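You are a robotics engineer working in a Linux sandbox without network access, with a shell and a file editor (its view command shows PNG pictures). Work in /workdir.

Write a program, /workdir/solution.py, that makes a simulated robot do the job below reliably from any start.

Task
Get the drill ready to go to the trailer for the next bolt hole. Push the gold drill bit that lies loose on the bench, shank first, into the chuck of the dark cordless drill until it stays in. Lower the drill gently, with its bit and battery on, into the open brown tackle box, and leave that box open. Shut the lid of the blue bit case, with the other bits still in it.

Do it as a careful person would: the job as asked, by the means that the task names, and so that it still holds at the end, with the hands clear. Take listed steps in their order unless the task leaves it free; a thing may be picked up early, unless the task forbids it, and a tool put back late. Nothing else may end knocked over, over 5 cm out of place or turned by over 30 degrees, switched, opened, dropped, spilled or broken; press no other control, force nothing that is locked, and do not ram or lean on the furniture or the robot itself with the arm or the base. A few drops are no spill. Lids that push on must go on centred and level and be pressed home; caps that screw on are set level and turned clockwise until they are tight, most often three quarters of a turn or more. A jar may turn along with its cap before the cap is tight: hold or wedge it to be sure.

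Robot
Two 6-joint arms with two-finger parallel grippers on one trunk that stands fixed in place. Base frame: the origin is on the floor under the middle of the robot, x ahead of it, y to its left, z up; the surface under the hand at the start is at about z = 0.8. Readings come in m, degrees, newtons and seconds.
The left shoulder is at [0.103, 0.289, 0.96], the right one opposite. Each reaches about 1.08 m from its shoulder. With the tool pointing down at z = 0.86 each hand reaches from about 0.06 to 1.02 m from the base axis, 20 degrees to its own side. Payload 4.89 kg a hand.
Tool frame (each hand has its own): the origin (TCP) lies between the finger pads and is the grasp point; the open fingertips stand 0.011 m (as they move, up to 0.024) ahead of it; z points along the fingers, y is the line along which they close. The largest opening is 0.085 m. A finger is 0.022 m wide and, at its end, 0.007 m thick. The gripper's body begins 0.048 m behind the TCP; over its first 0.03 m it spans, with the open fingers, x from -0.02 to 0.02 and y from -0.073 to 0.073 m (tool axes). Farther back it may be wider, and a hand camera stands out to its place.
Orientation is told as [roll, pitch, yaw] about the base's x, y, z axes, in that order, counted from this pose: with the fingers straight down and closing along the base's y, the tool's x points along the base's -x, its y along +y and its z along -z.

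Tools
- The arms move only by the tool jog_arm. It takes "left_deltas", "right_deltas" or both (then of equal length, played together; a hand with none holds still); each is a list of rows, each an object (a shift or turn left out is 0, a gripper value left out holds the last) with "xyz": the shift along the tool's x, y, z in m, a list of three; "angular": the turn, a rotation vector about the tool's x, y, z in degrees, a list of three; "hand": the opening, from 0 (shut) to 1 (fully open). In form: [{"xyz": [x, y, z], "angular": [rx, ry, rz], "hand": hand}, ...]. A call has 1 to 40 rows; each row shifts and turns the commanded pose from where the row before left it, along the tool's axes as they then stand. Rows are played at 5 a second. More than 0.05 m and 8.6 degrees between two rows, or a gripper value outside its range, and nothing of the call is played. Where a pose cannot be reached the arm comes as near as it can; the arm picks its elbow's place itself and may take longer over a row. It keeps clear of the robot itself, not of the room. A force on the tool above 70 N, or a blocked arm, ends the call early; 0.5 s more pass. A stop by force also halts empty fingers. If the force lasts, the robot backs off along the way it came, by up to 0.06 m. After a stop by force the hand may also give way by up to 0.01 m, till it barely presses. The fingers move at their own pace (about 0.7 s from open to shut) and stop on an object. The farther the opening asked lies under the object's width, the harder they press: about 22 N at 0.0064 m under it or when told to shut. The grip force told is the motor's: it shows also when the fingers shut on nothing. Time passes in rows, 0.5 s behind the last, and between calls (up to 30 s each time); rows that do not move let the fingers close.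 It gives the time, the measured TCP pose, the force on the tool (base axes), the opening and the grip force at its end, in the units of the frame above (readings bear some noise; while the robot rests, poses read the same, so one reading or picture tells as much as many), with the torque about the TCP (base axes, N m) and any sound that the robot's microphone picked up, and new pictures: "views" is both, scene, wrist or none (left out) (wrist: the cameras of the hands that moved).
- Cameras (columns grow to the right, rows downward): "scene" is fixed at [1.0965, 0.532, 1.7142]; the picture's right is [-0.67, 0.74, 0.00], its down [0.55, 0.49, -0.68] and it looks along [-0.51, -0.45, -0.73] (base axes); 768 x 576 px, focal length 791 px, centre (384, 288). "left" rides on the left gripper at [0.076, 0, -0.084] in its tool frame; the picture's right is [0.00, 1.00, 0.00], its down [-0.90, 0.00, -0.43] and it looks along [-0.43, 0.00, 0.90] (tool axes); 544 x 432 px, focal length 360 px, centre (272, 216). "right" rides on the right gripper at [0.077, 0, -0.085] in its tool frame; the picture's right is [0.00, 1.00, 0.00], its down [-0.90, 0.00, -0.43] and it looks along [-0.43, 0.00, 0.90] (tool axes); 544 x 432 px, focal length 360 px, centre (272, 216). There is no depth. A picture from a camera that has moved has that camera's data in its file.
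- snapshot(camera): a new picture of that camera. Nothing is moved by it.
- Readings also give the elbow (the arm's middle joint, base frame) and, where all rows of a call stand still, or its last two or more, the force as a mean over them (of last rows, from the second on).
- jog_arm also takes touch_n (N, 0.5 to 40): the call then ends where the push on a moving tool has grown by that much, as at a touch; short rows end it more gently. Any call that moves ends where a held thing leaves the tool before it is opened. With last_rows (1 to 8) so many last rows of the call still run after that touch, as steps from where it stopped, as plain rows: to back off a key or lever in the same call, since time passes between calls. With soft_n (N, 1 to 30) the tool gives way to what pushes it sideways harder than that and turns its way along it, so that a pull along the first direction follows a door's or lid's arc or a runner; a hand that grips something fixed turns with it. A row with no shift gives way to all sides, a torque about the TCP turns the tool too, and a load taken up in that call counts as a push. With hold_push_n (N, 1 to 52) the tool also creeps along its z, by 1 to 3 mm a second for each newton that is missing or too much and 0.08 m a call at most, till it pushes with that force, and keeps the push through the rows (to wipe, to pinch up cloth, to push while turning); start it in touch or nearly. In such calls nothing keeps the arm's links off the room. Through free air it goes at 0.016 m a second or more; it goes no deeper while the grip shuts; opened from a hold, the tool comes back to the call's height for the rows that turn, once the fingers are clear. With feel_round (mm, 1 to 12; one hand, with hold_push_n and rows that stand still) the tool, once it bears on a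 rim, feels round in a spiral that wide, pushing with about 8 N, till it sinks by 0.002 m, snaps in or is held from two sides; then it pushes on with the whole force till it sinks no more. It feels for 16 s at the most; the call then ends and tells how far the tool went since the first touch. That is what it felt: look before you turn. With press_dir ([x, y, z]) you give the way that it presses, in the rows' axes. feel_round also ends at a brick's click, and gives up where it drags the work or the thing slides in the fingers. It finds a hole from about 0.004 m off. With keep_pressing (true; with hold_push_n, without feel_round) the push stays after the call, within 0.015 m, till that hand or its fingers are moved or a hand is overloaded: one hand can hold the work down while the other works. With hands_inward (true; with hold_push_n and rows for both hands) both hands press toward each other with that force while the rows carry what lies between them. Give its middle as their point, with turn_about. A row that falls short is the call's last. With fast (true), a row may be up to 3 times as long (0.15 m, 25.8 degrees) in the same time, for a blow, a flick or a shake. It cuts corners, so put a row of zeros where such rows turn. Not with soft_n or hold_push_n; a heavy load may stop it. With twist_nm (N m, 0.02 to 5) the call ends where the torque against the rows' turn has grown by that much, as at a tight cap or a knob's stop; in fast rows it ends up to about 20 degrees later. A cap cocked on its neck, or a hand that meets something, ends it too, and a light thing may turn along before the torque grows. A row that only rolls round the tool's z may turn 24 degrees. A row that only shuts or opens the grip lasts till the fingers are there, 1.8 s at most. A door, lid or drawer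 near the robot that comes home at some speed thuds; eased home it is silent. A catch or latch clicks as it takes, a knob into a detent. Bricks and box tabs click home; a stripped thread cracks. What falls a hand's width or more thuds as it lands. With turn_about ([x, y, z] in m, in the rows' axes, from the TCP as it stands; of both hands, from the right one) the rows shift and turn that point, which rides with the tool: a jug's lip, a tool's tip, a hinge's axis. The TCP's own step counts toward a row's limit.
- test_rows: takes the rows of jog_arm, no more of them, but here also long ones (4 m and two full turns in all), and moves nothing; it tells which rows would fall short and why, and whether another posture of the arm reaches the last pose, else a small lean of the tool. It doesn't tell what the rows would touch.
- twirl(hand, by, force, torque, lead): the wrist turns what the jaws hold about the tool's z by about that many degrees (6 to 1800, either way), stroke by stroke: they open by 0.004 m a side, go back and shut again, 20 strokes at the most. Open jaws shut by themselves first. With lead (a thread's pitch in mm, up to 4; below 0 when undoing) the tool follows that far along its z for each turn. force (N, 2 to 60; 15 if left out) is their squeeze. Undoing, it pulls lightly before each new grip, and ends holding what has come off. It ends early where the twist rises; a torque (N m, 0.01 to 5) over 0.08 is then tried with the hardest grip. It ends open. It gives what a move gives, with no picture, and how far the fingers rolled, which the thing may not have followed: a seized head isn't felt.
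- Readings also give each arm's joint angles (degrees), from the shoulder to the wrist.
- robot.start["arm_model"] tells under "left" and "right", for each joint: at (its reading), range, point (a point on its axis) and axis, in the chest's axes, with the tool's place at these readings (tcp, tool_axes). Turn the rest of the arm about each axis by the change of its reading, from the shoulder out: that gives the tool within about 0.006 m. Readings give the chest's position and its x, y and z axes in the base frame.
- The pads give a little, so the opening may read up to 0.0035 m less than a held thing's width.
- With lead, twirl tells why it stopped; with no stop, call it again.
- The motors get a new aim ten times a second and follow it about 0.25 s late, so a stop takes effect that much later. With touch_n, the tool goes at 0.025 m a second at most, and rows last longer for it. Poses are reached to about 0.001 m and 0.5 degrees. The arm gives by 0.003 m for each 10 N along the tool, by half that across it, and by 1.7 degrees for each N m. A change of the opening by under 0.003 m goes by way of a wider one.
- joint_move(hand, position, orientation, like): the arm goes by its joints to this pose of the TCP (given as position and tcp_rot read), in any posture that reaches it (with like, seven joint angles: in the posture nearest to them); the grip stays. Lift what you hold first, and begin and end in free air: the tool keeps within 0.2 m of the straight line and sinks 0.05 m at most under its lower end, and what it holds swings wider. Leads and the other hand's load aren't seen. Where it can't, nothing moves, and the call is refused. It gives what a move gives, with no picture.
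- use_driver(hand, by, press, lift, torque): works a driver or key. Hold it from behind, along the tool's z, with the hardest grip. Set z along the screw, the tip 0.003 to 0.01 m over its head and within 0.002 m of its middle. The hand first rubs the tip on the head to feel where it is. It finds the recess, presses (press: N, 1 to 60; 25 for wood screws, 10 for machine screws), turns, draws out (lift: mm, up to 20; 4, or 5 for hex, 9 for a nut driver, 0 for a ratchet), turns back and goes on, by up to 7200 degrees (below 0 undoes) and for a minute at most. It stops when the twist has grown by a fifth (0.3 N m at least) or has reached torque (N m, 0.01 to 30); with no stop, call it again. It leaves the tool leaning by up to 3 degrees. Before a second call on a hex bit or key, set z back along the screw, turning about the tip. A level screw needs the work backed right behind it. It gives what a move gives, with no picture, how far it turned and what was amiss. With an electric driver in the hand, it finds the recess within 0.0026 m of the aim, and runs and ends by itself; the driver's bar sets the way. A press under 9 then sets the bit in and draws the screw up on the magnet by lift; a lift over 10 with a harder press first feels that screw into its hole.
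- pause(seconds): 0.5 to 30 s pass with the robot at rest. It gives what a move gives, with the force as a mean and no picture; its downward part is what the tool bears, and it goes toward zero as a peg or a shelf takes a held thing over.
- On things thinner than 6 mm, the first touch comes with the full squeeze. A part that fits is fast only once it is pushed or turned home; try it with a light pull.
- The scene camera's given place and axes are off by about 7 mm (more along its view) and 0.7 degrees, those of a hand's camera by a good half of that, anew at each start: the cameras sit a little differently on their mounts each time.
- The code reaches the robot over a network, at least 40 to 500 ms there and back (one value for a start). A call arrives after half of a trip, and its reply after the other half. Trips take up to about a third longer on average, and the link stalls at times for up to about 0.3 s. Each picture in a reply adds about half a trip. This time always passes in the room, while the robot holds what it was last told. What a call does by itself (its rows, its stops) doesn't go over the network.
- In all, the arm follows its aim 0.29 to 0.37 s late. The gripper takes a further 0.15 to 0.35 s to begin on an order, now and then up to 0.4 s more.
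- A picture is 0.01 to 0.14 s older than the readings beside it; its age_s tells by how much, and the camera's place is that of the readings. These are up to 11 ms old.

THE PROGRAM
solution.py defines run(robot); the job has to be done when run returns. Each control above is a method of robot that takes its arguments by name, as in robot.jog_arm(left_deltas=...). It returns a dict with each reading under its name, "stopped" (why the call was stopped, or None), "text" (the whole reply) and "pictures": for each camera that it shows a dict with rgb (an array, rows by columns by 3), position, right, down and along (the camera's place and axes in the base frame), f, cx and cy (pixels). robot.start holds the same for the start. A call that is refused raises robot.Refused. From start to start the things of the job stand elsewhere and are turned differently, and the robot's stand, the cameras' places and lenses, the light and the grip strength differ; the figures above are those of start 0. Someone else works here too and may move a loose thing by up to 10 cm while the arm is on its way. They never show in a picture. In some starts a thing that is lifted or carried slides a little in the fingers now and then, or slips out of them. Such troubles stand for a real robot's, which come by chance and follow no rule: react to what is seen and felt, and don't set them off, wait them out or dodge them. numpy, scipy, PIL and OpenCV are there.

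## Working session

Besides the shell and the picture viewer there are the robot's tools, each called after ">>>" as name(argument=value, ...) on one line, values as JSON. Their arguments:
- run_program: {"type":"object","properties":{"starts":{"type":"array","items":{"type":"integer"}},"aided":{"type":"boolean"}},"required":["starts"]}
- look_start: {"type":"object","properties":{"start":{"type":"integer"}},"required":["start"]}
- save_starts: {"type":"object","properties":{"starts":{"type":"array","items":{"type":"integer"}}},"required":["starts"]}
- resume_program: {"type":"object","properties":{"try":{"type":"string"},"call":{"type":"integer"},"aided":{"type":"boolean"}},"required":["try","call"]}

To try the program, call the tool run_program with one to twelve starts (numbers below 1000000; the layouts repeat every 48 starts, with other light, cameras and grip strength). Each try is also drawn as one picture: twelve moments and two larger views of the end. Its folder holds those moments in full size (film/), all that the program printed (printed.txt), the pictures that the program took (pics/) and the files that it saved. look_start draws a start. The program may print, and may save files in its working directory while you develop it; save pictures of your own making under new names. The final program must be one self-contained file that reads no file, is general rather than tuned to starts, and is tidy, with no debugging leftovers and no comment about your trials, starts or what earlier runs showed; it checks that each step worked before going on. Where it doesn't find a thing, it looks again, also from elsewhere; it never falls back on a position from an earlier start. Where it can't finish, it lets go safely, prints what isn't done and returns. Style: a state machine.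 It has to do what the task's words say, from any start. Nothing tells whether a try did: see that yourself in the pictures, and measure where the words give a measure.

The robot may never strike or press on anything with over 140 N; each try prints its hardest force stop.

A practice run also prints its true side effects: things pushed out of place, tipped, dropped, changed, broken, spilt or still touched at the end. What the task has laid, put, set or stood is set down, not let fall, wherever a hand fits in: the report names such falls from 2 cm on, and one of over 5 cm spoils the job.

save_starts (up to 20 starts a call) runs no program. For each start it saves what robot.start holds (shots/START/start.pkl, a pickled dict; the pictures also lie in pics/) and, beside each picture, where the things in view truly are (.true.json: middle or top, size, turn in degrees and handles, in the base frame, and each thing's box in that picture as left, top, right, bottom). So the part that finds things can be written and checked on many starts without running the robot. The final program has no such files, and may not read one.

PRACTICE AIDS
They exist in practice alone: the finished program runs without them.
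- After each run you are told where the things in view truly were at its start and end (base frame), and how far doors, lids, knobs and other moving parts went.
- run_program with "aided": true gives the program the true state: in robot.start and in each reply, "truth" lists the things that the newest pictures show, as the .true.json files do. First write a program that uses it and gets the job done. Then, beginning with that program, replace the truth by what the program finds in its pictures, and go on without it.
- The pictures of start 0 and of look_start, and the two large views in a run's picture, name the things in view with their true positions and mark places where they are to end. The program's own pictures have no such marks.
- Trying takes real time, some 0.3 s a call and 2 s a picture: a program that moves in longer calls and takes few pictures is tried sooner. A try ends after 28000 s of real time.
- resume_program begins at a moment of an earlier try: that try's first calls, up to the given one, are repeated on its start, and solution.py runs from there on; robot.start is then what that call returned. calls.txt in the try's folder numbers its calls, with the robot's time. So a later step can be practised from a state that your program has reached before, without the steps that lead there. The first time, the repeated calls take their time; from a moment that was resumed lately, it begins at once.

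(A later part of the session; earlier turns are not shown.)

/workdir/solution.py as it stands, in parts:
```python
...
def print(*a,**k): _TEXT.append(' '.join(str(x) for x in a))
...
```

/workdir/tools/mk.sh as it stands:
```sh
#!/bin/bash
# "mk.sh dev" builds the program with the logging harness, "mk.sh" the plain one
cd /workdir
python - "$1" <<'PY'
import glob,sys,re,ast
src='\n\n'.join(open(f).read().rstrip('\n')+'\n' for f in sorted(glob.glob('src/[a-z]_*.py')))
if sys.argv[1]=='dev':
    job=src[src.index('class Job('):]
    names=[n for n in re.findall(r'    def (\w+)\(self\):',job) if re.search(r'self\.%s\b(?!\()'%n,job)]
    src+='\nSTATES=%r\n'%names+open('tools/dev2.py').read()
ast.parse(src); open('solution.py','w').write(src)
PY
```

```bash
cd /workdir; cat src/i_lookout.py; cat tools/dev2.py; cat tools/brief.py
```

```text
# ======================================================================================
# Looking and getting about: keeps the scene up to date and moves the arms through it.
# ======================================================================================

UNEXPLORED = [block((0.3, -0.7, 0.6), (1.5, 0.7, 1.0)), block((0.45, -0.55, 0.6), (1.5, 0.12, 1.31))]
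SAFE_HEIGHT = 1.36
# Places to look from, as (x, y, z, yaw, pitch) of the left hand; each further round takes the next ones.
LOOKOUTS = [[(0.58, 0.40, 1.36, -80, 0), (0.48, 0.06, 1.36, 10, 0)],
            [(0.34, 0.14, 1.36, -20, -8), (0.78, 0.34, 1.38, -120, 0)],
            [(0.42, 0.28, 1.42, -60, -15), (0.66, 0.12, 1.42, -60, -20)]]
LEAST_SUPPORT, GOOD_SUPPORT = 0.4, 0.7
LEAST_BIT_SCORE, LEAST_BIT_SIGN = 0.3, 0.18


@dataclass(frozen=True)
class Load:
    """What a hand holds, and that thing's pose in the tool frame."""

    hand: str
    kind: str
    pose: np.ndarray


def shift_between(one, other):
    """How far the farthest corner of a thing lies from its counterpart."""
    return np.linalg.norm(np.vstack(one.hulls) - np.vstack(other.hulls), axis=1).max()


class Lookout(Driver):
    def __init__(self, robot):
        super().__init__(robot)
        self.cameras = {hand: Camera() for hand in HANDS}
        self.scene, self.load = None, None

    def holds(self, kind):
        return self.load is not None and self.load.kind == kind

    def free_hands(self):
        return [hand for hand in HANDS if self.load is None or self.load.hand != hand]

    def load_frame(self):
        return self.tool(self.load.hand) @ self.load.pose

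    def space(self, hand, **options):
        partner = other_hand(hand)
        if self.scene is None:
            return Space(hand, UNEXPLORED + grown(arm_blocks(partner, self.tool(partner)), ARMS_APART),
                         self.opening(hand))
        if self.load is not None:
            drill = self.holds("drill")
            if self.load.hand == hand:
                options["load"] = self.scene.drill_spheres(self.load.pose) if drill else carried(BIT_SPHERES, self.load.pose)
            else:
                options["extra"] = moved(BLOCKS[self.load.kind], self.load_frame()) + moved(
                    [BIT_BLOCK] * self.scene.fitted, self.load_frame() @ SEATED)
            options["skip"] = ["drill"] * drill
        return self.scene.space(hand, self.opening(hand), self.tool(partner), **options)

    def travel(self, hand, goal):
        """Moves a hand to a pose through free air, feeling its way where it is tight; tells whether there is a way."""
        if np.all(np.less(gap(self.tool(hand), goal), (0.002, 1))):
            return True
        space = self.space(hand)
        path = space.path(self.tool(hand), goal)
        if path is None:
            return False
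        pace = 1.0 if hand in self.free_hands() else 0.6
        tight = binary_dilation(space.room_at(path) < 0.02, iterations=3)
        for stretch in np.split(np.arange(len(path)), 1 + np.nonzero(np.diff(tight))[0]):
            if tight[stretch[0]]:
                self.lead(hand, path[stretch], 0.12, step=0.01, angle=3, touch_n=6)
            else:
                self.lead(hand, path[stretch], step=0.04 * pace, angle=7.5 * pace)
        return True

    def go(self, hand, goal):
        if not self.travel(hand, goal):
            raise Setback(f"no way for the {hand} hand")

    def park(self, *hands):
        for hand in [hand for hand in hands if not self.travel(hand, PARKED[hand])]:
            self.go(hand, PARKED[hand])

    def look(self, hand):
        partner = other_hand(hand)
        self.reading = self.robot.pause(seconds=0.5)
        picture = self.robot.snapshot(camera=hand)["pictures"][hand]
        view = View(self.cameras[hand], picture, self.opening(hand),
                    arm_hulls(partner, self.tool(partner), self.opening(partner)))
        self.drift[hand] = view.tool @ inverse(self.tool_as_read(hand))
        return view

    def look_round(self, hands, places):
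        """Views from where the hands park and from further places high over the bench."""
        views = []
        self.park(*hands)
        for hand in hands:
            views.append(self.look(hand))
            for place in places:
                if self.travel(hand, hand_over(hand, *place)):
                    views.append(self.look(hand))
            self.park(hand)
        return views

    def look_at(self, hand, target, cost_of):
        """A close and unhindered view of a point, as a list of one or none; `cost_of` rates lines of sight."""
        distance, bearing, tilt = np.array(list(itertools.product((0.26, 0.36, 0.5), range(0, 360, 15), (5, 20, 35, 50, 65)))).T
        cameras = pose(target) @ turn(EZ, bearing) @ turn(EY, -tilt) @ aimed((0, 0, 0), -EZ, EY) @ pose(-np.outer(distance, EZ))
        tools, eyes = cameras @ inverse(CAMERA_MOUNT), cameras[:, :3, 3]
        partner = other_hand(hand)
        arm = arm_hulls(partner, self.tool(partner), self.opening(partner))
        walls = [corners(solid) for solid in self.scene.box.blocks + self.scene.case.blocks[1:]]
        costs = 10 * distance + cost_of(cameras[:, :3, 2]) + shortage(self.space(hand).room_at(tools) - 0.025)
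        for aside in 0.02 * np.vstack([np.eye(3), -np.eye(3)]):
            costs += 3 * blocked(target + aside, eyes, arm + walls) + blocked(target + aside, 2 * target - eyes, arm)
        for k in np.argsort(costs)[:6]:
            if np.isfinite(costs[k]) and self.travel(hand, tools[k]):
                return [self.look(hand)]
        return []

    def look_into_box(self, hands):
        views = []
        for hand in hands:
            views += self.look_at(hand, self.scene.box.frame[:3, 3] + (BOX_RIM - 0.02) * EZ, lambda rays: 20 * (1 + rays[:, 2]))
            self.park(hand)
        return views

    def sees_bit_in_chuck(self, views):
        """Whether the bit stands in the chuck; where the views do not show it, the hands take closer ones."""
        drill, others, close = self.scene.drill.frame, self.hulls_but("drill"), []

        def cost_of(rays):
            return 8 * np.abs(rays @ drill[:3, 2]) + sum(4 * np.abs(rays @ view.frame[:3, 2]) for view in close)

        def seen():
            return any(bit_sign(drill, view, others) > LEAST_BIT_SIGN for view in views + close)

        for hand in HANDS * 2:
            if not seen():
                close += self.look_at(hand, apply(drill, 0.06 * EZ), cost_of)
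                self.park(hand)
        return seen()

    def hulls_but(self, kind):
        """The hulls of what may hide a thing."""
        scene = self.scene
        things = [thing for thing in (scene.wood, scene.case) if thing.kind != kind]
        hulls = [hull for thing in things for hull in thing.hulls]
        hulls += [] if kind == "box" else [corners(solid) for solid in scene.box.blocks]
        frame = self.load_frame() if self.holds("drill") else scene.drill.frame
        return hulls + ([] if kind == "drill" else [apply(frame, hull) for hull in DRILL_HULLS])

    def loose_kinds(self):
        """The things that stand free and may be moved by someone else."""
        return [kind for kind in ["box", "case", "drill"] + ["bit"] * (not self.scene.fitted) if not self.holds(kind)]

    def boxed(self, kind):
        """Whether a thing is taken to lie in the box, whose walls hide much of it."""
        thing = getattr(self.scene, kind)
        return kind in ("drill", "bit") and thing is not None and not self.holds(kind) and bool(
            self.scene.in_box(thing.frame, HANDLE_MIDDLE if kind == "drill" else BIT_LENGTH / 2 * EZ))

    def note(self, thing):
        self.scene = replace(self.scene, **{thing.kind: thing})

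    def explore(self, places):
        """Calibrates the cameras and finds the large things from scratch; gives the views taken for it."""
        self.cameras = {hand: Camera() for hand in HANDS}
        calibration, views = Calibration(self.cameras.values()), self.look_round(HANDS, places)
        for camera in self.cameras.values():
            own = [view for view in views if view.camera is camera]
            camera.cast = colour_cast(own)
            calibration.add_fingers(own)
        calibration.solve()
        things = [find("wood", views)]
        for kind in ("box", "case", "drill"):
            things.append(find(kind, views, things[0], [hull for thing in things for hull in thing.hulls]))
        self.scene = Scene(**{thing.kind: thing for thing in things})
        for view in views:
            calibration.add_bench(view, bare_bench(view, self.scene.wood, self.hulls_but("wood") + self.scene.box.hulls))
        calibration.solve()
        for thing in things:
            self.note(refined(thing, views, self.hulls_but(thing.kind)))
        if min(self.scene.wood.support, self.scene.box.support) < LEAST_SUPPORT:
            self.scene = None
            raise Setback("the bench and the box are not plainly seen")
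        return views

    def locate(self, kind, views):
        """Notes where a thing is in the views, and tells whether it was plainly seen."""
        others = self.hulls_but(kind)
        if kind == "bit":
            standing = [apply(self.scene.drill.frame @ SEATED, BIT_HULL)] * (self.scene.drill.rest == ON_BACK)
            bit, score = find_bit(views, self.scene.wood, others + standing)
            bit = replace(bit, rest=int(self.scene.in_box(bit.frame, BIT_LENGTH / 2 * EZ)))
            bit = shank_first(refined(bit, views, others, reaches=(5, 3, 3)), views, others)
            self.scene = replace(self.scene, bit=bit if score > LEAST_BIT_SCORE else None)
            return self.scene.bit is not None
        known = getattr(self.scene, kind)
        thing = refined(known, views, others)
        if thing.support < (LEAST_SUPPORT if self.boxed(kind) else GOOD_SUPPORT):
            thing = find(kind, views, self.scene.wood, others, [thing])
        still = refined(known, views, others, reaches=(4, 3), firmness=5)
        unmoved = known.support > GOOD_SUPPORT and still.support > 0.8 * thing.support and shift_between(known, still) < 0.008
        if thing.support > LEAST_SUPPORT and not unmoved:
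            self.note(thing)
        return thing.support > LEAST_SUPPORT

    def locate_all(self, hands, views):
        """Adds views from more and more places until all loose things are seen; gives the kinds that are not."""
        missing = self.loose_kinds()
        for places in LOOKOUTS:
            if places is not LOOKOUTS[0]:
                views += self.look_round(hands, places)
            if places is LOOKOUTS[1] or any(self.boxed(kind) for kind in missing):
                views += self.look_into_box(hands)
            missing = [kind for kind in missing if not self.locate(kind, views)]
            if not missing:
                break
        return missing

    def in_place(self, kind, views):
        """Whether the views agree with where a thing is taken to be, or cannot tell."""
        thing = getattr(self.scene, kind)
        if thing is None:
            return True
        others = self.hulls_but(kind)
        if sum(len(outline(view, thing.hulls, others)[0]) for view in views) < 20:
            return True
        seen = refined(thing, views, others, reaches=(6, 4, 3), firmness=1)
        return seen.support > LEAST_SUPPORT and shift_between(thing, seen) < 0.012

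    def check_scene(self, idle, views=()):
        """Has the idle hand make sure that nothing has been moved; gives the views taken for it."""
        views = [*views, self.look(idle)]
        doubtful = [kind for kind in self.loose_kinds() if not self.boxed(kind) and not self.in_place(kind, views)]
        if doubtful:
            before = self.scene
            self.locate_all([idle], views + self.look_round([idle], LOOKOUTS[0]))
            for kind in doubtful:
                now = getattr(self.scene, kind)
                if now is None or shift_between(getattr(before, kind), now) > 0.012:
                    raise Setback(f"the {kind} is no longer where it was")
        return views


# ---------------- development harness (not part of the final file) ----------------
import pickle, time, traceback, builtins
_TEXT=[]
def print(*a,**k): _TEXT.append(' '.join(str(x) for x in a))
np.set_printoptions(precision=2,suppress=True,linewidth=200)
def show(F): return '%s %s'%(np.round(F[:3,3]*1000,1),np.round(Rotation.from_matrix(F[:3,:3]).as_rotvec(degrees=True),1))
def drill_truth(T):
    c=T['drill chuck']; a=unit(c['axis']); m=np.array(c['pivot']); b=np.array(T['drill battery']['centre'])
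    y=m-b; y=unit(y-a*(y@a)); return pose(m,np.column_stack([np.cross(y,a),y,a]))
class Tap:
    def __init__(s,robot): s.r=robot; s.n=0; s.T={}; s.last=None; s.Refused=robot.Refused; s.start=robot.start; s.job=None
    def __getattr__(s,k):
        f=getattr(s.r,k)
        def g(**kw):
            r=f(**kw); s.n+=1; s.last=r
            if r.get('stopped'): print('   [%d] stop:'%s.n,r['stopped'][:110])
            for l in r['text'].split('\n'):
                if l.startswith('heard'): print('   [%d]'%s.n,l)
            for t in r.get('truth') or []:
                o=s.T.get(t['name']); key='centre' if 'centre' in t else 'top'
                if o and not s.job.stowed and t['name'] in('large drill bit','black cordless drill','blue bit case','tackle box','brown tackle box') and key in o and (s.job.load is None or t['name'] not in ('large drill bit','black cordless drill')):
                    d=np.subtract(t[key],o[key])
                    if np.abs(d).max()>0.0025: print('   [%d] TRUE MOVE'%s.n,t['name'],d*1000,o.get('yaw'),t.get('yaw'))
                s.T[t['name']]=t
            return r
        return g
LOG=[]
def _errors(job):
    T=job.robot.T; S=job.scene; out=[]
    if S is None: return ''
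    B=T.get('tackle box')
    if B: out.append('box %s %.1f'%((np.array(S.box.place[:2])-B['top'][:2])*1000,(S.box.place[2]-B['yaw']+180)%360-180))
    L=T.get('blue bit case lid')
    if L: out.append('case %s lid %.1f/%.1f'%((np.array(S.case.place[:2])-L['pivot'][:2])*1000,S.case.place[3],L['now']))
    if 'drill chuck' in T and 'drill battery' in T: out.append('drill%d %s'%(S.drill.rest,show(inverse(drill_truth(T))@(job.load_frame() if job.holds('drill') else S.drill.frame))))
    b=T.get('large drill bit')
    if b and (S.bit is not None or job.holds('bit')): out.append('bit %s'%((apply(job.load_frame() if job.holds('bit') else S.bit.frame,0.058*EZ)-b['centre'])*1000))
    out.append('sup '+' '.join('%.2f'%t.support for t in (S.wood,S.box,S.case,S.drill,S.bit) if t is not None))
    return ' | '.join(out)
def _wrap(name):
    f=getattr(Job,name)
    def g(s,*a,**k):
        print('[%d] t=%.0f %s'%(s.robot.n,s.reading['time_s'],name),flush=True); t=time.process_time()
        LOG.append(dict(kind='state',name=name,n=s.robot.n,state=pickle.dumps(_state(s))))
        try: r=f(s,*a,**k)
        except Setback: raise
        except Exception: print('Traceback',traceback.format_exc()[-900:]); raise
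        if s.load is not None and s.robot.T: s.robot.snapshot(camera='scene')
        print('     ',_errors(s),'cpu %.0f'%(time.process_time()-t)); return r
    setattr(Job,name,g)
def _plain(o):
    if isinstance(o,(Thing,Scene,Load,Hold,Grip)): return (type(o).__name__,{k:_plain(v) for k,v in o.__dict__.items()})
    return o
def _state(s):
    d={k:_plain(v) for k,v in s.__dict__.items() if k not in('robot','reading','cameras','calibration')}
    d['cams']={h:(c.mount,c.cast) for h,c in s.cameras.items()}; d['tools']={h:s.tool(h) for h in HANDS}; d['openings']={h:s.opening(h) for h in HANDS}; return d
for _n in STATES: _wrap(_n)
_look=Job.look
def _logged(s,hand):
    v=_look(s,hand); r=s.robot.last; p=r['pictures'][hand]
    LOG.append(dict(kind='view',n=s.robot.n,camera=hand,pic={k:x for k,x in p.items() if k!='rgb'},png=cv2.imencode('.png',v.rgb)[1],tools={h:s.tool(h) for h in HANDS},truth=r.get('truth'),opening={h:s.opening(h) for h in HANDS},state=pickle.dumps(_state(s))))
    return v
Job.look=_logged
_hole=hole_in
_J=[]
def hole_in(view,chuck):
    r=_hole(view,chuck); F=drill_truth(_J[0].robot.T) if 'drill chuck' in _J[0].robot.T and 'drill battery' in _J[0].robot.T else chuck
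    print('      # hole',apply(inverse(F),r[0])*1000,'c %.2f cos %.2f'%(r[1],unit(r[0]-view.frame[:3,3])@chuck[:3,2])); return r
_sees=Job.sees_bit_in_chuck
def _sees_logged(s,views):
    n=s.robot.n; r=_sees(s,views); print('      # sign',r,s.robot.n-n,np.array([bit_sign(s.scene.drill.frame,v,s.hulls_but('drill')) for v in views])); return r
Job.sees_bit_in_chuck=_sees_logged
_push=Job.push_in
def _push_logged(s,hand,axis,n,steps):
    k=s.robot.n; r=_push(s,hand,axis,n,steps); F=s.scene.drill.frame
    print('      # push',n,'steps',s.robot.n-k,'end',apply(inverse(F),(s.load_frame() if s.load else s.tool(hand))[:3,3])*1000,'f',s.reading[hand+'_mean force']@F[:3,:3],'grip',hand,s.reading[hand+'_grip_force']); return r
Job.push_in=_push_logged
_jog=Job.jog
def _jogged(s,hand,rows,**k):
    r=_jog(s,hand,rows,**k)
    if 'feel_round' in k: print('   FEEL',r)
    return r
Job.jog=_jogged
def run(robot):
    tap=Tap(robot); job=tap.job=Job(tap); _J[:]=[job]
    for t in robot.start.get('truth') or []: tap.T[t['name']]=t
    try: job.run()
    except Exception: print(traceback.format_exc()[-1500:])
    print('calls',tap.n,'setbacks',job.setbacks,'t %.0f'%job.reading['time_s'])
    pickle.dump(LOG,open('log.pkl','wb')); open('log.txt','w').write('\n'.join(_TEXT)+'\n')
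    builtins.print(' / '.join(l.strip()[:90] for l in _TEXT if l.startswith(('Setback','The job','Not done','calls','Traceback')))[-450:])
import sys,re
# condensed log: states on one line, details only round trouble
def brief(d,limit=70):
    L=open(d+'/log.txt').read().split('\n'); out=[]; line=''
    for i,l in enumerate(L):
        m=re.match(r'\[(\d+)\] t=\d+ (\w+)',l)
        if m: line+=' %s@%s'%(m[2],m[1]); continue
        if 'stop:' in l and 'changed by as much' in l: line+='!'; continue
        if 'heard' in l: line+='<%s>'%l.split('heard: ')[1]; continue
        if l.startswith('      box') or l.startswith('      case') or l.startswith('       cpu') or l.startswith('      drill') or l.startswith('      sup') or l.startswith('      air') or l.startswith('      #') or not l.strip(): continue
        out+=[line,'   '+l.strip()[:170]]; line=''
    out=[o for o in out+[line] if o]
    print('==',d); print('\n'.join(out[:limit]))
for d in sys.argv[2:]: brief(d,int(sys.argv[1]))
```

```bash
cd /workdir; tools/mk.sh dev; grep -c "" solution.py; tail -12 solution.py; python -c "
print([48*k+l for k,l in zip(range(1001,1013),[44,46,47,0,1,2,3,4,5,6,25,28])])"
```

```text
2114
    r=_jog(s,hand,rows,**k)
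    if 'feel_round' in k: print('   FEEL',r)
    return r
Job.jog=_jogged
def run(robot):
    tap=Tap(robot); job=tap.job=Job(tap); _J[:]=[job]
    for t in robot.start.get('truth') or []: tap.T[t['name']]=t
    try: job.run()
    except Exception: print(traceback.format_exc()[-1500:])
    print('calls',tap.n,'setbacks',job.setbacks,'t %.0f'%job.reading['time_s'])
    pickle.dump(LOG,open('log.pkl','wb')); open('log.txt','w').write('\n'.join(_TEXT)+'\n')
    builtins.print(' / '.join(l.strip()[:90] for l in _TEXT if l.startswith(('Setback','The job','Not done','calls','Traceback')))[-450:])
[48092, 48142, 48191, 48192, 48241, 48290, 48339, 48388, 48437, 48486, 48553, 48604]
```

>>> run_program(starts=[48092,48142,48191,48192,48241,48290,48339,48388,48437,48486,48553,48604], aided=true)

```text
start 48092: the program ran to its end; ended at 1749 s after 865 calls; force stops 0; side effects: none; picture: runs/039_start48092/film.png
truly, at the start (base frame, m): drill chuck middle [0.574, -0.061, 0.948], turned to 0.0 degrees (shut 0.0, open 360.0); black cordless drill middle [0.544, -0.076, 0.86], turned -63.0 degrees; tackle box top [0.84, -0.232, 0.804], turned 130.0 degrees; blue bit case lid middle [0.702, 0.246, 0.888], turned to 112.0 degrees (shut 0.0, open 112.0); tackle box lid middle [0.749, -0.123, 1.136], turned to 98.0 degrees (shut 0.0, open 98.0); drill clutch ring middle [0.585, -0.055, 0.913], turned to 0.0 degrees (shut 0.0, open 120.0); drill battery middle [0.431, -0.134, 0.864], turned -63.0 degrees; drill trigger middle [0.545, -0.076, 0.886], slid to -0.0 (shut 0.0, open 0.008); drill speed switch middle [0.625, -0.035, 0.891], slid to 0.0 (shut 0.0, open 0.01); drill direction switch middle [0.568, -0.07, 0.873], slid to 0.005 (shut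 -0.005, open 0.005); large drill bit middle [0.442, -0.102, 0.805], turned 26.0 degrees; thickest drill bit middle [0.736, 0.132, 0.809], turned -135.0 degrees; thick drill bit middle [0.759, 0.149, 0.808], turned -135.0 degrees; blue bit case middle [0.776, 0.172, 0.811], turned -135.0 degrees; medium drill bit middle [0.785, 0.163, 0.807], turned -135.0 degrees
truly, at the end (base frame, m): drill chuck middle [0.559, -0.027, 0.948], turned to 0.1 degrees (shut 0.0, open 360.0); black cordless drill middle [0.551, -0.06, 0.86], turned -14.0 degrees; blue bit case lid middle [0.702, 0.246, 0.888], turned to 112.0 degrees (shut 0.0, open 112.0)
truly, parts that move: drill chuck turns from 0 (shut) to 360 (open) degrees: 0 at the start, 0 to 0.4 on the way, 0.1 at the end; blue bit case lid turns from 0 (shut) to 112 (open) degrees: 112 at the start, 112 to 112 on the way, 112 at the end; tackle box lid turns from 0 (shut) to 98 (open) degrees: 98 at the start, 98 to 98 on the way, 98 at the end; drill clutch ring turns from 0 (shut) to 120 (open) degrees: 0 at the start, 0 to 0 on the way, 0 at the end; drill trigger slides from 0 (shut) to 8 (open) mm: -0 at the start, -0 to -0 on the way, -0 at the end; drill speed switch slides from 0 (shut) to 10 (open) mm: 0 at the start, 0 to 0 on the way, 0 at the end; drill direction switch slides from -5 (shut) to 5 (open) mm: 5 at the start, 5 to 5 on the way, 5 at the end; blue bit case latch slides from 0 (shut) to 22 (open) mm: 0 at the start, 0 to 0 on the way, 0 at the end
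Setback: the bit is not seen in the chuck / Setback: stopped in row 5 (left hand): the held thing left the tool; the commanded pose is / Setback: the fingers missed the bit / Setback: the fingers missed the bit / Setback: the fingers missed the bit / Setback: the fingers missed the bit / Not done: put the bit into the chuck; lower the drill into the box; shut the bit case. / calls 865 setbacks 14 t 1749

start 48142: the program ran to its end; ended at 587 s after 275 calls; force stops 0; side effects: none; picture: runs/039_start48142/film.png
truly, at the start (base frame, m): drill chuck middle [0.595, 0.159, 0.948], turned to -0.0 degrees (shut 0.0, open 360.0); black cordless drill middle [0.597, 0.125, 0.86], turned 4.0 degrees; tackle box top [0.7, -0.19, 0.804], turned 29.0 degrees; blue bit case lid middle [0.702, 0.316, 0.888], turned to 112.0 degrees (shut 0.0, open 112.0); tackle box lid middle [0.824, -0.121, 1.136], turned to 98.0 degrees (shut 0.0, open 98.0); drill battery middle [0.606, -0.001, 0.864], turned 4.0 degrees; brown tackle box middle [0.704, -0.188, 0.895], turned 29.0 degrees; large drill bit middle [0.47, -0.045, 0.805], turned -135.0 degrees; drill speed switch middle [0.591, 0.216, 0.891], slid to 0.0 (shut 0.0, open 0.01); drill trigger middle [0.597, 0.126, 0.886], slid to -0.0 (shut 0.0, open 0.008); drill clutch ring middle [0.594, 0.171, 0.913], turned to 0.0 degrees (shut 0.0, open 120.0); drill direction switch middle [0.6, 0.15, 0.873], slid to 0.005 (shut -0.005, open 0.005)
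truly, at the end (base frame, m): drill chuck middle [0.769, -0.216, 0.952], turned to 0.0 degrees (shut 0.0, open 360.0); black cordless drill middle [0.738, -0.202, 0.864], turned -115.0 degrees; blue bit case lid middle [0.78, 0.238, 0.826], turned to -0.0 degrees (shut 0.0, open 112.0)
truly, parts that move: drill chuck turns from 0 (shut) to 360 (open) degrees: -0 at the start, -0.1 to -0 on the way, 0 at the end; blue bit case lid turns from 0 (shut) to 112 (open) degrees: 112 at the start, -0 to 112 on the way, -0 at the end; tackle box lid turns from 0 (shut) to 98 (open) degrees: 98 at the start, 98 to 98 on the way, 98 at the end; drill speed switch slides from 0 (shut) to 10 (open) mm: 0 at the start, 0 to 0 on the way, 0 at the end; drill trigger slides from 0 (shut) to 8 (open) mm: -0 at the start, -0 to -0 on the way, -0 at the end; drill clutch ring turns from 0 (shut) to 120 (open) degrees: 0 at the start, 0 to 0 on the way, 0 at the end; drill direction switch slides from -5 (shut) to 5 (open) mm: 5 at the start, 5 to 5 on the way, 5 at the end; blue bit case latch slides from 0 (shut) to 22 (open) mm: 0 at the start, 0 to 0 on the way, 0 at the end
The job is done. / calls 275 setbacks 0 t 587

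start 48191: the program ran to its end; ended at 704 s after 287 calls; force stops 0; side effects: none; picture: runs/039_start48191/film.png
truly, at the start (base frame, m): drill chuck middle [0.632, 0.073, 0.948], turned to -0.0 degrees (shut 0.0, open 360.0); black cordless drill middle [0.612, 0.1, 0.86], turned -142.0 degrees; tackle box top [0.824, -0.146, 0.804], turned 150.0 degrees; blue bit case lid middle [0.702, 0.316, 0.888], turned to 112.0 degrees (shut 0.0, open 112.0); tackle box lid middle [0.702, -0.074, 1.136], turned to 98.0 degrees (shut 0.0, open 98.0); drill battery middle [0.534, 0.2, 0.864], turned -142.0 degrees; drill trigger middle [0.612, 0.099, 0.886], slid to -0.0 (shut 0.0, open 0.008); drill clutch ring middle [0.64, 0.063, 0.913], turned to 0.0 degrees (shut 0.0, open 120.0); drill speed switch middle [0.668, 0.028, 0.891], slid to 0.0 (shut 0.0, open 0.01); drill direction switch middle [0.623, 0.077, 0.873], slid to 0.005 (shut -0.005, open 0.005); large drill bit middle [0.47, -0.045, 0.805], turned -135.0 degrees; thickest drill bit middle [0.736, 0.203, 0.809], turned -135.0 degrees; thick drill bit middle [0.759, 0.219, 0.808], turned -135.0 degrees; brown tackle box middle [0.821, -0.144, 0.895], turned 150.0 degrees; blue bit case middle [0.776, 0.243, 0.811], turned -135.0 degrees; medium drill bit middle [0.785, 0.233, 0.807], turned -135.0 degrees
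truly, at the end (base frame, m): drill chuck middle [0.809, -0.07, 0.952], turned to 0.5 degrees (shut 0.0, open 360.0); black cordless drill middle [0.813, -0.104, 0.864], turned 6.0 degrees; tackle box top [0.825, -0.146, 0.804], turned 150.0 degrees; blue bit case lid middle [0.78, 0.238, 0.826], turned to -0.0 degrees (shut 0.0, open 112.0)
truly, parts that move: drill chuck turns from 0 (shut) to 360 (open) degrees: -0 at the start, -0.1 to 0.5 on the way, 0.5 at the end; blue bit case lid turns from 0 (shut) to 112 (open) degrees: 112 at the start, -0 to 112 on the way, -0 at the end; tackle box lid turns from 0 (shut) to 98 (open) degrees: 98 at the start, 98 to 98 on the way, 98 at the end; drill trigger slides from 0 (shut) to 8 (open) mm: -0 at the start, -0 to -0 on the way, -0 at the end; drill clutch ring turns from 0 (shut) to 120 (open) degrees: 0 at the start, 0 to 0 on the way, 0 at the end; drill speed switch slides from 0 (shut) to 10 (open) mm: 0 at the start, 0 to 0 on the way, 0 at the end; drill direction switch slides from -5 (shut) to 5 (open) mm: 5 at the start, 5 to 5 on the way, 5 at the end; blue bit case latch slides from 0 (shut) to 22 (open) mm: 0 at the start, 0 to 0 on the way, 0 at the end
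The job is done. / calls 287 setbacks 0 t 704

start 48192: the program ran to its end; ended at 593 s after 279 calls; force stops 0; side effects: none; picture: runs/039_start48192/film.png
truly, at the start (base frame, m): drill chuck middle [0.479, 0.128, 0.948], turned to -0.0 degrees (shut 0.0, open 360.0); black cordless drill middle [0.455, 0.104, 0.86], turned -45.0 degrees; tackle box top [0.815, -0.298, 0.804], turned 10.0 degrees; blue bit case lid middle [0.702, 0.316, 0.888], turned to 112.0 degrees (shut 0.0, open 112.0); drill clutch ring middle [0.488, 0.137, 0.913], turned to 0.0 degrees (shut 0.0, open 120.0); drill trigger middle [0.455, 0.105, 0.886], slid to -0.0 (shut 0.0, open 0.008); drill battery middle [0.365, 0.015, 0.864], turned -45.0 degrees; drill speed switch middle [0.52, 0.168, 0.891], slid to 0.0 (shut 0.0, open 0.01); drill direction switch middle [0.476, 0.118, 0.873], slid to 0.005 (shut -0.005, open 0.005); large drill bit middle [0.47, -0.045, 0.805], turned -135.0 degrees; thickest drill bit middle [0.736, 0.203, 0.809], turned -135.0 degrees; thick drill bit middle [0.759, 0.219, 0.808], turned -135.0 degrees; blue bit case middle [0.776, 0.243, 0.811], turned -135.0 degrees; medium drill bit middle [0.785, 0.233, 0.807], turned -135.0 degrees; thin drill bit middle [0.807, 0.251, 0.806], turned -135.0 degrees; thinnest drill bit middle [0.83, 0.267, 0.806], turned -135.0 degrees
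truly, at the end (base frame, m): drill chuck middle [0.874, -0.347, 0.952], turned to 0.3 degrees (shut 0.0, open 360.0); black cordless drill middle [0.85, -0.323, 0.864], turned -134.0 degrees; tackle box top [0.815, -0.298, 0.804], turned 10.0 degrees; blue bit case lid middle [0.78, 0.238, 0.826], turned to -0.0 degrees (shut 0.0, open 112.0)
truly, parts that move: drill chuck turns from 0 (shut) to 360 (open) degrees: -0 at the start, -0.1 to 0.3 on the way, 0.3 at the end; blue bit case lid turns from 0 (shut) to 112 (open) degrees: 112 at the start, -0 to 112 on the way, -0 at the end; drill clutch ring turns from 0 (shut) to 120 (open) degrees: 0 at the start, 0 to 0 on the way, 0 at the end; drill trigger slides from 0 (shut) to 8 (open) mm: -0 at the start, -0 to -0 on the way, -0 at the end; drill speed switch slides from 0 (shut) to 10 (open) mm: 0 at the start, 0 to 0 on the way, 0 at the end; drill direction switch slides from -5 (shut) to 5 (open) mm: 5 at the start, 5 to 5 on the way, 5 at the end; tackle box lid turns from 0 (shut) to 98 (open) degrees: 98 at the start, 98 to 98 on the way, 98 at the end; blue bit case latch slides from 0 (shut) to 22 (open) mm: 0 at the start, 0 to 0 on the way, 0 at the end
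The job is done. / calls 279 setbacks 0 t 593

start 48241: the program ran to its end; ended at 587 s after 269 calls; force stops 0; side effects: none; picture: runs/039_start48241/film.png
truly, at the start (base frame, m): drill chuck middle [0.533, 0.186, 0.948], turned to -0.0 degrees (shut 0.0, open 360.0); black cordless drill middle [0.519, 0.154, 0.86], turned -23.0 degrees; blue bit case lid middle [0.702, 0.316, 0.888], turned to 112.0 degrees (shut 0.0, open 112.0); drill clutch ring middle [0.537, 0.197, 0.913], turned to 0.0 degrees (shut 0.0, open 120.0); drill speed switch middle [0.555, 0.238, 0.891], slid to 0.0 (shut 0.0, open 0.01); drill battery middle [0.469, 0.038, 0.864], turned -23.0 degrees; drill trigger middle [0.519, 0.155, 0.886], slid to -0.0 (shut 0.0, open 0.008); drill direction switch middle [0.533, 0.175, 0.873], slid to 0.005 (shut -0.005, open 0.005); large drill bit middle [0.47, -0.045, 0.805], turned -135.0 degrees
truly, at the end (base frame, m): drill chuck middle [0.74, -0.179, 0.952], turned to 0.0 degrees (shut 0.0, open 360.0); black cordless drill middle [0.745, -0.145, 0.864], turned 173.0 degrees; blue bit case lid middle [0.78, 0.238, 0.826], turned to -0.0 degrees (shut 0.0, open 112.0)
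truly, parts that move: drill chuck turns from 0 (shut) to 360 (open) degrees: -0 at the start, -0 to -0 on the way, 0 at the end; blue bit case lid turns from 0 (shut) to 112 (open) degrees: 112 at the start, -0 to 112 on the way, -0 at the end; drill clutch ring turns from 0 (shut) to 120 (open) degrees: 0 at the start, 0 to 0 on the way, 0 at the end; drill speed switch slides from 0 (shut) to 10 (open) mm: 0 at the start, 0 to 0 on the way, 0 at the end; drill trigger slides from 0 (shut) to 8 (open) mm: -0 at the start, -0 to -0 on the way, -0 at the end; drill direction switch slides from -5 (shut) to 5 (open) mm: 5 at the start, 5 to 5 on the way, 5 at the end; tackle box lid turns from 0 (shut) to 98 (open) degrees: 98 at the start, 98 to 98 on the way, 98 at the end; blue bit case latch slides from 0 (shut) to 22 (open) mm: 0 at the start, 0 to 0 on the way, -0 at the end
The job is done. / calls 269 setbacks 0 t 587

start 48290: the program ran to its end; ended at 1000 s after 413 calls; force stops 0; side effects: none; picture: runs/039_start48290/film.png
truly, at the start (base frame, m): drill chuck middle [0.611, 0.008, 0.948], turned to -0.0 degrees (shut 0.0, open 360.0); black cordless drill middle [0.643, 0.02, 0.86], turned 111.0 degrees; tackle box top [0.825, -0.238, 0.804], turned -41.0 degrees; blue bit case lid middle [0.702, 0.316, 0.888], turned to 112.0 degrees (shut 0.0, open 112.0); drill clutch ring middle [0.6, 0.004, 0.913], turned to 0.0 degrees (shut 0.0, open 120.0); drill speed switch middle [0.557, -0.012, 0.891], slid to 0.0 (shut 0.0, open 0.01); drill trigger middle [0.642, 0.02, 0.886], slid to -0.0 (shut 0.0, open 0.008); drill direction switch middle [0.618, 0.016, 0.873], slid to 0.005 (shut -0.005, open 0.005); large drill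 bit middle [0.47, -0.045, 0.805], turned -135.0 degrees; thickest drill bit middle [0.736, 0.203, 0.809], turned -135.0 degrees; thick drill bit middle [0.759, 0.219, 0.808], turned -135.0 degrees; blue bit case middle [0.776, 0.243, 0.811], turned -135.0 degrees; medium drill bit middle [0.785, 0.233, 0.807], turned -135.0 degrees; thin drill bit middle [0.807, 0.251, 0.806], turned -135.0 degrees; brown tackle box middle [0.828, -0.241, 0.895], turned -41.0 degrees; thinnest drill bit middle [0.83, 0.267, 0.806], turned -135.0 degrees
truly, at the end (base frame, m): drill chuck middle [0.823, -0.313, 0.952], turned to -0.5 degrees (shut 0.0, open 360.0); black cordless drill middle [0.826, -0.279, 0.864], turned 175.0 degrees; tackle box top [0.825, -0.238, 0.804], turned -41.0 degrees; blue bit case lid middle [0.78, 0.238, 0.826], turned to -0.0 degrees (shut 0.0, open 112.0)
truly, parts that move: drill chuck turns from 0 (shut) to 360 (open) degrees: -0 at the start, -0.5 to -0 on the way, -0.5 at the end; blue bit case lid turns from 0 (shut) to 112 (open) degrees: 112 at the start, -0 to 112 on the way, -0 at the end; drill clutch ring turns from 0 (shut) to 120 (open) degrees: 0 at the start, 0 to 0 on the way, 0 at the end; drill speed switch slides from 0 (shut) to 10 (open) mm: 0 at the start, 0 to 0 on the way, 0 at the end; drill trigger slides from 0 (shut) to 8 (open) mm: -0 at the start, -0 to -0 on the way, -0 at the end; drill direction switch slides from -5 (shut) to 5 (open) mm: 5 at the start, 5 to 5 on the way, 5 at the end; tackle box lid turns from 0 (shut) to 98 (open) degrees: 98 at the start, 98 to 98 on the way, 98 at the end; blue bit case latch slides from 0 (shut) to 22 (open) mm: 0 at the start, 0 to 0 on the way, 0 at the end
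Setback: stopped in row 10 (right hand): the held thing left the tool; the commanded pose  / The job is done. / calls 413 setbacks 1 t 1000

start 48339: the program ran to its end; ended at 1058 s after 489 calls; force stops 0; side effects: none; picture: runs/039_start48339/film.png
truly, at the start (base frame, m): drill chuck middle [0.929, 0.13, 0.948], turned to -0.0 degrees (shut 0.0, open 360.0); black cordless drill middle [0.914, 0.099, 0.86], turned -26.0 degrees; tackle box top [0.723, -0.173, 0.804], turned 137.0 degrees; blue bit case lid middle [0.702, 0.387, 0.888], turned to 112.0 degrees (shut 0.0, open 112.0); tackle box lid middle [0.62, -0.076, 1.136], turned to 97.9 degrees (shut 0.0, open 98.0); brown tackle box middle [0.72, -0.171, 0.895], turned 137.0 degrees; thickest drill bit middle [0.736, 0.274, 0.809], turned -135.0 degrees; thick drill bit middle [0.759, 0.29, 0.808], turned -135.0 degrees; blue bit case middle [0.776, 0.313, 0.811], turned -135.0 degrees; medium drill bit middle [0.785, 0.304, 0.807], turned -135.0 degrees; thin drill bit middle [0.807, 0.321, 0.806], turned -135.0 degrees; blue bit case latch middle [0.809, 0.226, 0.818], slid to 0.0 (shut 0.0, open 0.022); thinnest drill bit middle [0.83, 0.338, 0.806], turned -135.0 degrees
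truly, at the end (base frame, m): drill chuck middle [0.729, -0.096, 0.952], turned to 0.3 degrees (shut 0.0, open 360.0); black cordless drill middle [0.725, -0.13, 0.864], turned -7.0 degrees; blue bit case lid middle [0.78, 0.309, 0.826], turned to -0.0 degrees (shut 0.0, open 112.0)
truly, parts that move: drill chuck turns from 0 (shut) to 360 (open) degrees: -0 at the start, -0 to 0.4 on the way, 0.3 at the end; blue bit case lid turns from 0 (shut) to 112 (open) degrees: 112 at the start, -0 to 112 on the way, -0 at the end; tackle box lid turns from 0 (shut) to 98 (open) degrees: 97.9 at the start, 97.9 to 98 on the way, 98 at the end; blue bit case latch slides from 0 (shut) to 22 (open) mm: 0 at the start, 0 to 0 on the way, 0 at the end; drill clutch ring turns from 0 (shut) to 120 (open) degrees: 0 at the start, 0 to 0 on the way, 0 at the end; drill trigger slides from 0 (shut) to 8 (open) mm: -0 at the start, -0 to -0 on the way, -0 at the end; drill speed switch slides from 0 (shut) to 10 (open) mm: 0 at the start, 0 to 0 on the way, 0 at the end; drill direction switch slides from -5 (shut) to 5 (open) mm: 5 at the start, 5 to 5 on the way, 5 at the end
Setback: not found: drill / The job is done. / calls 489 setbacks 3 t 1058

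start 48388: the program ran to its end; ended at 855 s after 358 calls; force stops 0; side effects: none; picture: runs/039_start48388/film.png
truly, at the start (base frame, m): drill chuck middle [0.628, 0.216, 0.948], turned to -0.0 degrees (shut 0.0, open 360.0); black cordless drill middle [0.647, 0.188, 0.86], turned 35.0 degrees; blue bit case lid middle [0.773, 0.316, 0.888], turned to 112.0 degrees (shut 0.0, open 112.0); tackle box lid middle [0.831, -0.214, 1.136], turned to 98.0 degrees (shut 0.0, open 98.0); large drill bit middle [0.54, -0.045, 0.805], turned -135.0 degrees; drill clutch ring middle [0.621, 0.226, 0.913], turned to 0.0 degrees (shut 0.0, open 120.0); drill speed switch middle [0.595, 0.263, 0.891], slid to 0.0 (shut 0.0, open 0.01); drill battery middle [0.719, 0.083, 0.864], turned 35.0 degrees; drill trigger middle [0.647, 0.188, 0.886], slid to -0.0 (shut 0.0, open 0.008); drill direction switch middle [0.637, 0.211, 0.873], slid to 0.005 (shut -0.005, open 0.005); brown tackle box middle [0.906, -0.099, 0.895], turned -123.0 degrees
truly, at the end (base frame, m): drill chuck middle [0.928, -0.167, 0.952], turned to 0.3 degrees (shut 0.0, open 360.0); black cordless drill middle [0.92, -0.134, 0.864], turned -165.0 degrees; tackle box top [0.909, -0.095, 0.804], turned -123.0 degrees; blue bit case lid middle [0.851, 0.238, 0.826], turned to -0.0 degrees (shut 0.0, open 112.0)
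truly, parts that move: drill chuck turns from 0 (shut) to 360 (open) degrees: -0 at the start, -0 to 0.5 on the way, 0.3 at the end; blue bit case lid turns from 0 (shut) to 112 (open) degrees: 112 at the start, -0 to 112 on the way, -0 at the end; tackle box lid turns from 0 (shut) to 98 (open) degrees: 98 at the start, 98 to 98 on the way, 98 at the end; drill clutch ring turns from 0 (shut) to 120 (open) degrees: 0 at the start, 0 to 0 on the way, 0 at the end; drill speed switch slides from 0 (shut) to 10 (open) mm: 0 at the start, 0 to 0 on the way, 0 at the end; drill trigger slides from 0 (shut) to 8 (open) mm: -0 at the start, -0 to -0 on the way, -0 at the end; drill direction switch slides from -5 (shut) to 5 (open) mm: 5 at the start, 5 to 5 on the way, 5 at the end; blue bit case latch slides from 0 (shut) to 22 (open) mm: 0 at the start, 0 to 0 on the way, -0 at the end
The job is done. / calls 358 setbacks 0 t 855

start 48437: the program ran to its end; ended at 842 s after 341 calls; force stops 0; side effects: none; picture: runs/039_start48437/film.png
truly, at the start (base frame, m): drill chuck middle [0.541, 0.116, 0.948], turned to -0.0 degrees (shut 0.0, open 360.0); black cordless drill middle [0.522, 0.088, 0.86], turned -33.0 degrees; tackle box top [0.763, -0.241, 0.804], turned 161.0 degrees; blue bit case lid middle [0.702, 0.316, 0.888], turned to 112.0 degrees (shut 0.0, open 112.0); tackle box lid middle [0.629, -0.195, 1.136], turned to 98.0 degrees (shut 0.0, open 98.0); drill speed switch middle [0.573, 0.164, 0.891], slid to 0.0 (shut 0.0, open 0.01); drill clutch ring middle [0.548, 0.126, 0.913], turned to 0.0 degrees (shut 0.0, open 120.0); drill battery middle [0.453, -0.018, 0.864], turned -33.0 degrees; thickest drill bit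 middle [0.736, 0.203, 0.809], turned -135.0 degrees; thick drill bit middle [0.759, 0.219, 0.808], turned -135.0 degrees; blue bit case middle [0.776, 0.243, 0.811], turned -135.0 degrees; drill direction switch middle [0.54, 0.106, 0.873], slid to 0.005 (shut -0.005, open 0.005); medium drill bit middle [0.785, 0.233, 0.807], turned -135.0 degrees; drill trigger middle [0.523, 0.089, 0.886], slid to -0.0 (shut 0.0, open 0.008); thin drill bit middle [0.807, 0.251, 0.806], turned -135.0 degrees; thinnest drill bit middle [0.83, 0.267, 0.806], turned -135.0 degrees
truly, at the end (base frame, m): drill chuck middle [0.791, -0.19, 0.953], turned to -0.3 degrees (shut 0.0, open 360.0); black cordless drill middle [0.79, -0.225, 0.864], turned 2.0 degrees; tackle box top [0.763, -0.241, 0.804], turned 161.0 degrees; blue bit case lid middle [0.78, 0.238, 0.826], turned to -0.0 degrees (shut 0.0, open 112.0)
truly, parts that move: drill chuck turns from 0 (shut) to 360 (open) degrees: -0 at the start, -0.4 to -0 on the way, -0.3 at the end; blue bit case lid turns from 0 (shut) to 112 (open) degrees: 112 at the start, -0 to 112 on the way, -0 at the end; tackle box lid turns from 0 (shut) to 98 (open) degrees: 98 at the start, 98 to 98 on the way, 98 at the end; drill speed switch slides from 0 (shut) to 10 (open) mm: 0 at the start, 0 to 0 on the way, 0 at the end; drill clutch ring turns from 0 (shut) to 120 (open) degrees: 0 at the start, 0 to 0 on the way, 0 at the end; drill direction switch slides from -5 (shut) to 5 (open) mm: 5 at the start, 5 to 5 on the way, 5 at the end; drill trigger slides from 0 (shut) to 8 (open) mm: -0 at the start, -0 to -0 on the way, -0 at the end; blue bit case latch slides from 0 (shut) to 22 (open) mm: 0 at the start, 0 to 0 on the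 way, -0 at the end
The job is done. / calls 341 setbacks 0 t 842

start 48486: the program ran to its end; ended at 779 s after 351 calls; force stops 0; side effects: none; picture: runs/039_start48486/film.png
truly, at the start (base frame, m): drill chuck middle [0.435, 0.074, 0.948], turned to -0.0 degrees (shut 0.0, open 360.0); black cordless drill middle [0.462, 0.052, 0.86], turned 50.0 degrees; blue bit case lid middle [0.702, 0.316, 0.888], turned to 112.0 degrees (shut 0.0, open 112.0); tackle box lid middle [0.631, -0.093, 1.136], turned to 98.0 degrees (shut 0.0, open 98.0); drill clutch ring middle [0.426, 0.082, 0.913], turned to 0.0 degrees (shut 0.0, open 120.0); drill trigger middle [0.461, 0.053, 0.886], slid to -0.0 (shut 0.0, open 0.008); drill battery middle [0.559, -0.029, 0.864], turned 50.0 degrees; drill direction switch middle [0.446, 0.072, 0.873], slid to 0.005 (shut -0.005, open 0.005); drill speed switch middle [0.391, 0.11, 0.891], slid to 0.0 (shut 0.0, open 0.01); large drill bit middle [0.47, -0.045, 0.805], turned -135.0 degrees; brown tackle box middle [0.715, -0.203, 0.895], turned 127.0 degrees; thickest drill bit middle [0.736, 0.203, 0.809], turned -135.0 degrees; thick drill bit middle [0.759, 0.219, 0.808], turned -135.0 degrees; blue bit case middle [0.776, 0.243, 0.811], turned -135.0 degrees; medium drill bit middle [0.785, 0.233, 0.807], turned -135.0 degrees
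truly, at the end (base frame, m): drill chuck middle [0.737, -0.134, 0.952], turned to 0.1 degrees (shut 0.0, open 360.0); black cordless drill middle [0.727, -0.166, 0.864], turned -16.0 degrees; tackle box top [0.717, -0.206, 0.804], turned 127.0 degrees; blue bit case lid middle [0.78, 0.238, 0.826], turned to -0.0 degrees (shut 0.0, open 112.0)
truly, parts that move: drill chuck turns from 0 (shut) to 360 (open) degrees: -0 at the start, -0 to 0.3 on the way, 0.1 at the end; blue bit case lid turns from 0 (shut) to 112 (open) degrees: 112 at the start, -0 to 112 on the way, -0 at the end; tackle box lid turns from 0 (shut) to 98 (open) degrees: 98 at the start, 98 to 98 on the way, 98 at the end; drill clutch ring turns from 0 (shut) to 120 (open) degrees: 0 at the start, 0 to 0 on the way, 0 at the end; drill trigger slides from 0 (shut) to 8 (open) mm: -0 at the start, -0 to -0 on the way, -0 at the end; drill direction switch slides from -5 (shut) to 5 (open) mm: 5 at the start, 5 to 5 on the way, 5 at the end; drill speed switch slides from 0 (shut) to 10 (open) mm: 0 at the start, 0 to 0 on the way, 0 at the end; blue bit case latch slides from 0 (shut) to 22 (open) mm: 0 at the start, 0 to 0 on the way, 0 at the end
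The job is done. / calls 351 setbacks 0 t 779

start 48553: the program ran to its end; ended at 1093 s after 445 calls; force stops 0; side effects: none; picture: runs/039_start48553/film.png
truly, at the start (base frame, m): drill chuck middle [0.704, -0.072, 0.828], turned to -6.3 degrees (shut 0.0, open 360.0); black cordless drill middle [0.704, 0.023, 0.832], turned -140.0 degrees; blue bit case lid middle [0.702, 0.317, 0.888], turned to 111.9 degrees (shut 0.0, open 112.0); tackle box lid middle [0.833, -0.379, 1.136], turned to 98.0 degrees (shut 0.0, open 98.0); drill speed switch middle [0.63, -0.039, 0.826], slid to 0.0 (shut 0.0, open 0.01); large drill bit middle [0.47, -0.045, 0.805], turned -135.0 degrees; drill clutch ring middle [0.68, -0.043, 0.828], turned to 0.0 degrees (shut 0.0, open 120.0); drill direction switch middle [0.686, 0.002, 0.835], slid to 0.005 (shut -0.005, open 0.005); thickest drill bit middle [0.736, 0.203, 0.809], turned -135.0 degrees; thick drill bit middle [0.76, 0.22, 0.808], turned -135.0 degrees; drill trigger middle [0.713, -0.002, 0.831], slid to -0.0 (shut 0.0, open 0.008); brown tackle box middle [0.832, -0.241, 0.895], turned -89.0 degrees; blue bit case middle [0.776, 0.243, 0.811], turned -135.0 degrees; medium drill bit middle [0.785, 0.234, 0.807], turned -135.0 degrees; thin drill bit middle [0.807, 0.251, 0.806], turned -135.0 degrees
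truly, at the end (base frame, m): drill chuck middle [0.89, -0.259, 0.952], turned to -4.2 degrees (shut 0.0, open 360.0); black cordless drill middle [0.858, -0.247, 0.864], turned -110.0 degrees; blue bit case lid middle [0.78, 0.239, 0.826], turned to -0.0 degrees (shut 0.0, open 112.0)
truly, parts that move: drill chuck turns from 0 (shut) to 360 (open) degrees: -6.3 at the start, -6.3 to -3.9 on the way, -4.2 at the end; blue bit case lid turns from 0 (shut) to 112 (open) degrees: 111.9 at the start, -0 to 111.9 on the way, -0 at the end; tackle box lid turns from 0 (shut) to 98 (open) degrees: 98 at the start, 98 to 98 on the way, 98 at the end; drill speed switch slides from 0 (shut) to 10 (open) mm: 0 at the start, 0 to 0.1 on the way, 0.1 at the end; drill clutch ring turns from 0 (shut) to 120 (open) degrees: 0 at the start, 0 to 0 on the way, 0 at the end; drill direction switch slides from -5 (shut) to 5 (open) mm: 5 at the start, 5 to 5 on the way, 5 at the end; drill trigger slides from 0 (shut) to 8 (open) mm: -0 at the start, -0 to -0 on the way, -0 at the end; blue bit case latch slides from 0 (shut) to 22 (open) mm: 0 at the start, 0 to 0 on the way, 0 at the end
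Setback: the right hand fell short / The job is done. / calls 445 setbacks 1 t 1092

start 48604: the program ran to its end; ended at 1021 s after 453 calls; force stops 0; side effects: none; picture: runs/039_start48604/film.png
truly, at the start (base frame, m): drill chuck middle [0.558, 0.042, 0.828], turned to 1.4 degrees (shut 0.0, open 360.0); black cordless drill middle [0.613, 0.12, 0.832], turned -175.0 degrees; blue bit case lid middle [0.703, 0.387, 0.888], turned to 111.9 degrees (shut 0.0, open 112.0); tackle box lid middle [0.709, -0.042, 1.136], turned to 98.0 degrees (shut 0.0, open 98.0); brown tackle box middle [0.778, -0.161, 0.895], turned 120.0 degrees
truly, at the end (base frame, m): drill chuck middle [0.807, -0.091, 0.952], turned to 0.1 degrees (shut 0.0, open 360.0); black cordless drill middle [0.794, -0.123, 0.864], turned -23.0 degrees; tackle box top [0.78, -0.165, 0.804], turned 120.0 degrees; blue bit case lid middle [0.781, 0.31, 0.826], turned to -0.0 degrees (shut 0.0, open 112.0)
truly, parts that move: drill chuck turns from 0 (shut) to 360 (open) degrees: 1.4 at the start, -0.2 to 1.4 on the way, 0.1 at the end; blue bit case lid turns from 0 (shut) to 112 (open) degrees: 111.9 at the start, -0 to 111.9 on the way, -0 at the end; tackle box lid turns from 0 (shut) to 98 (open) degrees: 98 at the start, 98 to 98 on the way, 98 at the end; drill direction switch slides from -5 (shut) to 5 (open) mm: 5 at the start, 5 to 5 on the way, 5 at the end; blue bit case latch slides from 0 (shut) to 22 (open) mm: 0 at the start, 0 to 0 on the way, 0 at the end; drill trigger slides from 0 (shut) to 8 (open) mm: -0 at the start, -0 to -0 on the way, -0 at the end; drill clutch ring turns from 0 (shut) to 120 (open) degrees: 0 at the start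, 0 to 0 on the way, 0 at the end; drill speed switch slides from 0 (shut) to 10 (open) mm: -0 at the start, -0 to -0 on the way, 0 at the end
Setback: stopped in row 7 (right hand): the held thing left the tool; the commanded pose i / The job is done. / calls 453 setbacks 1 t 1021
```

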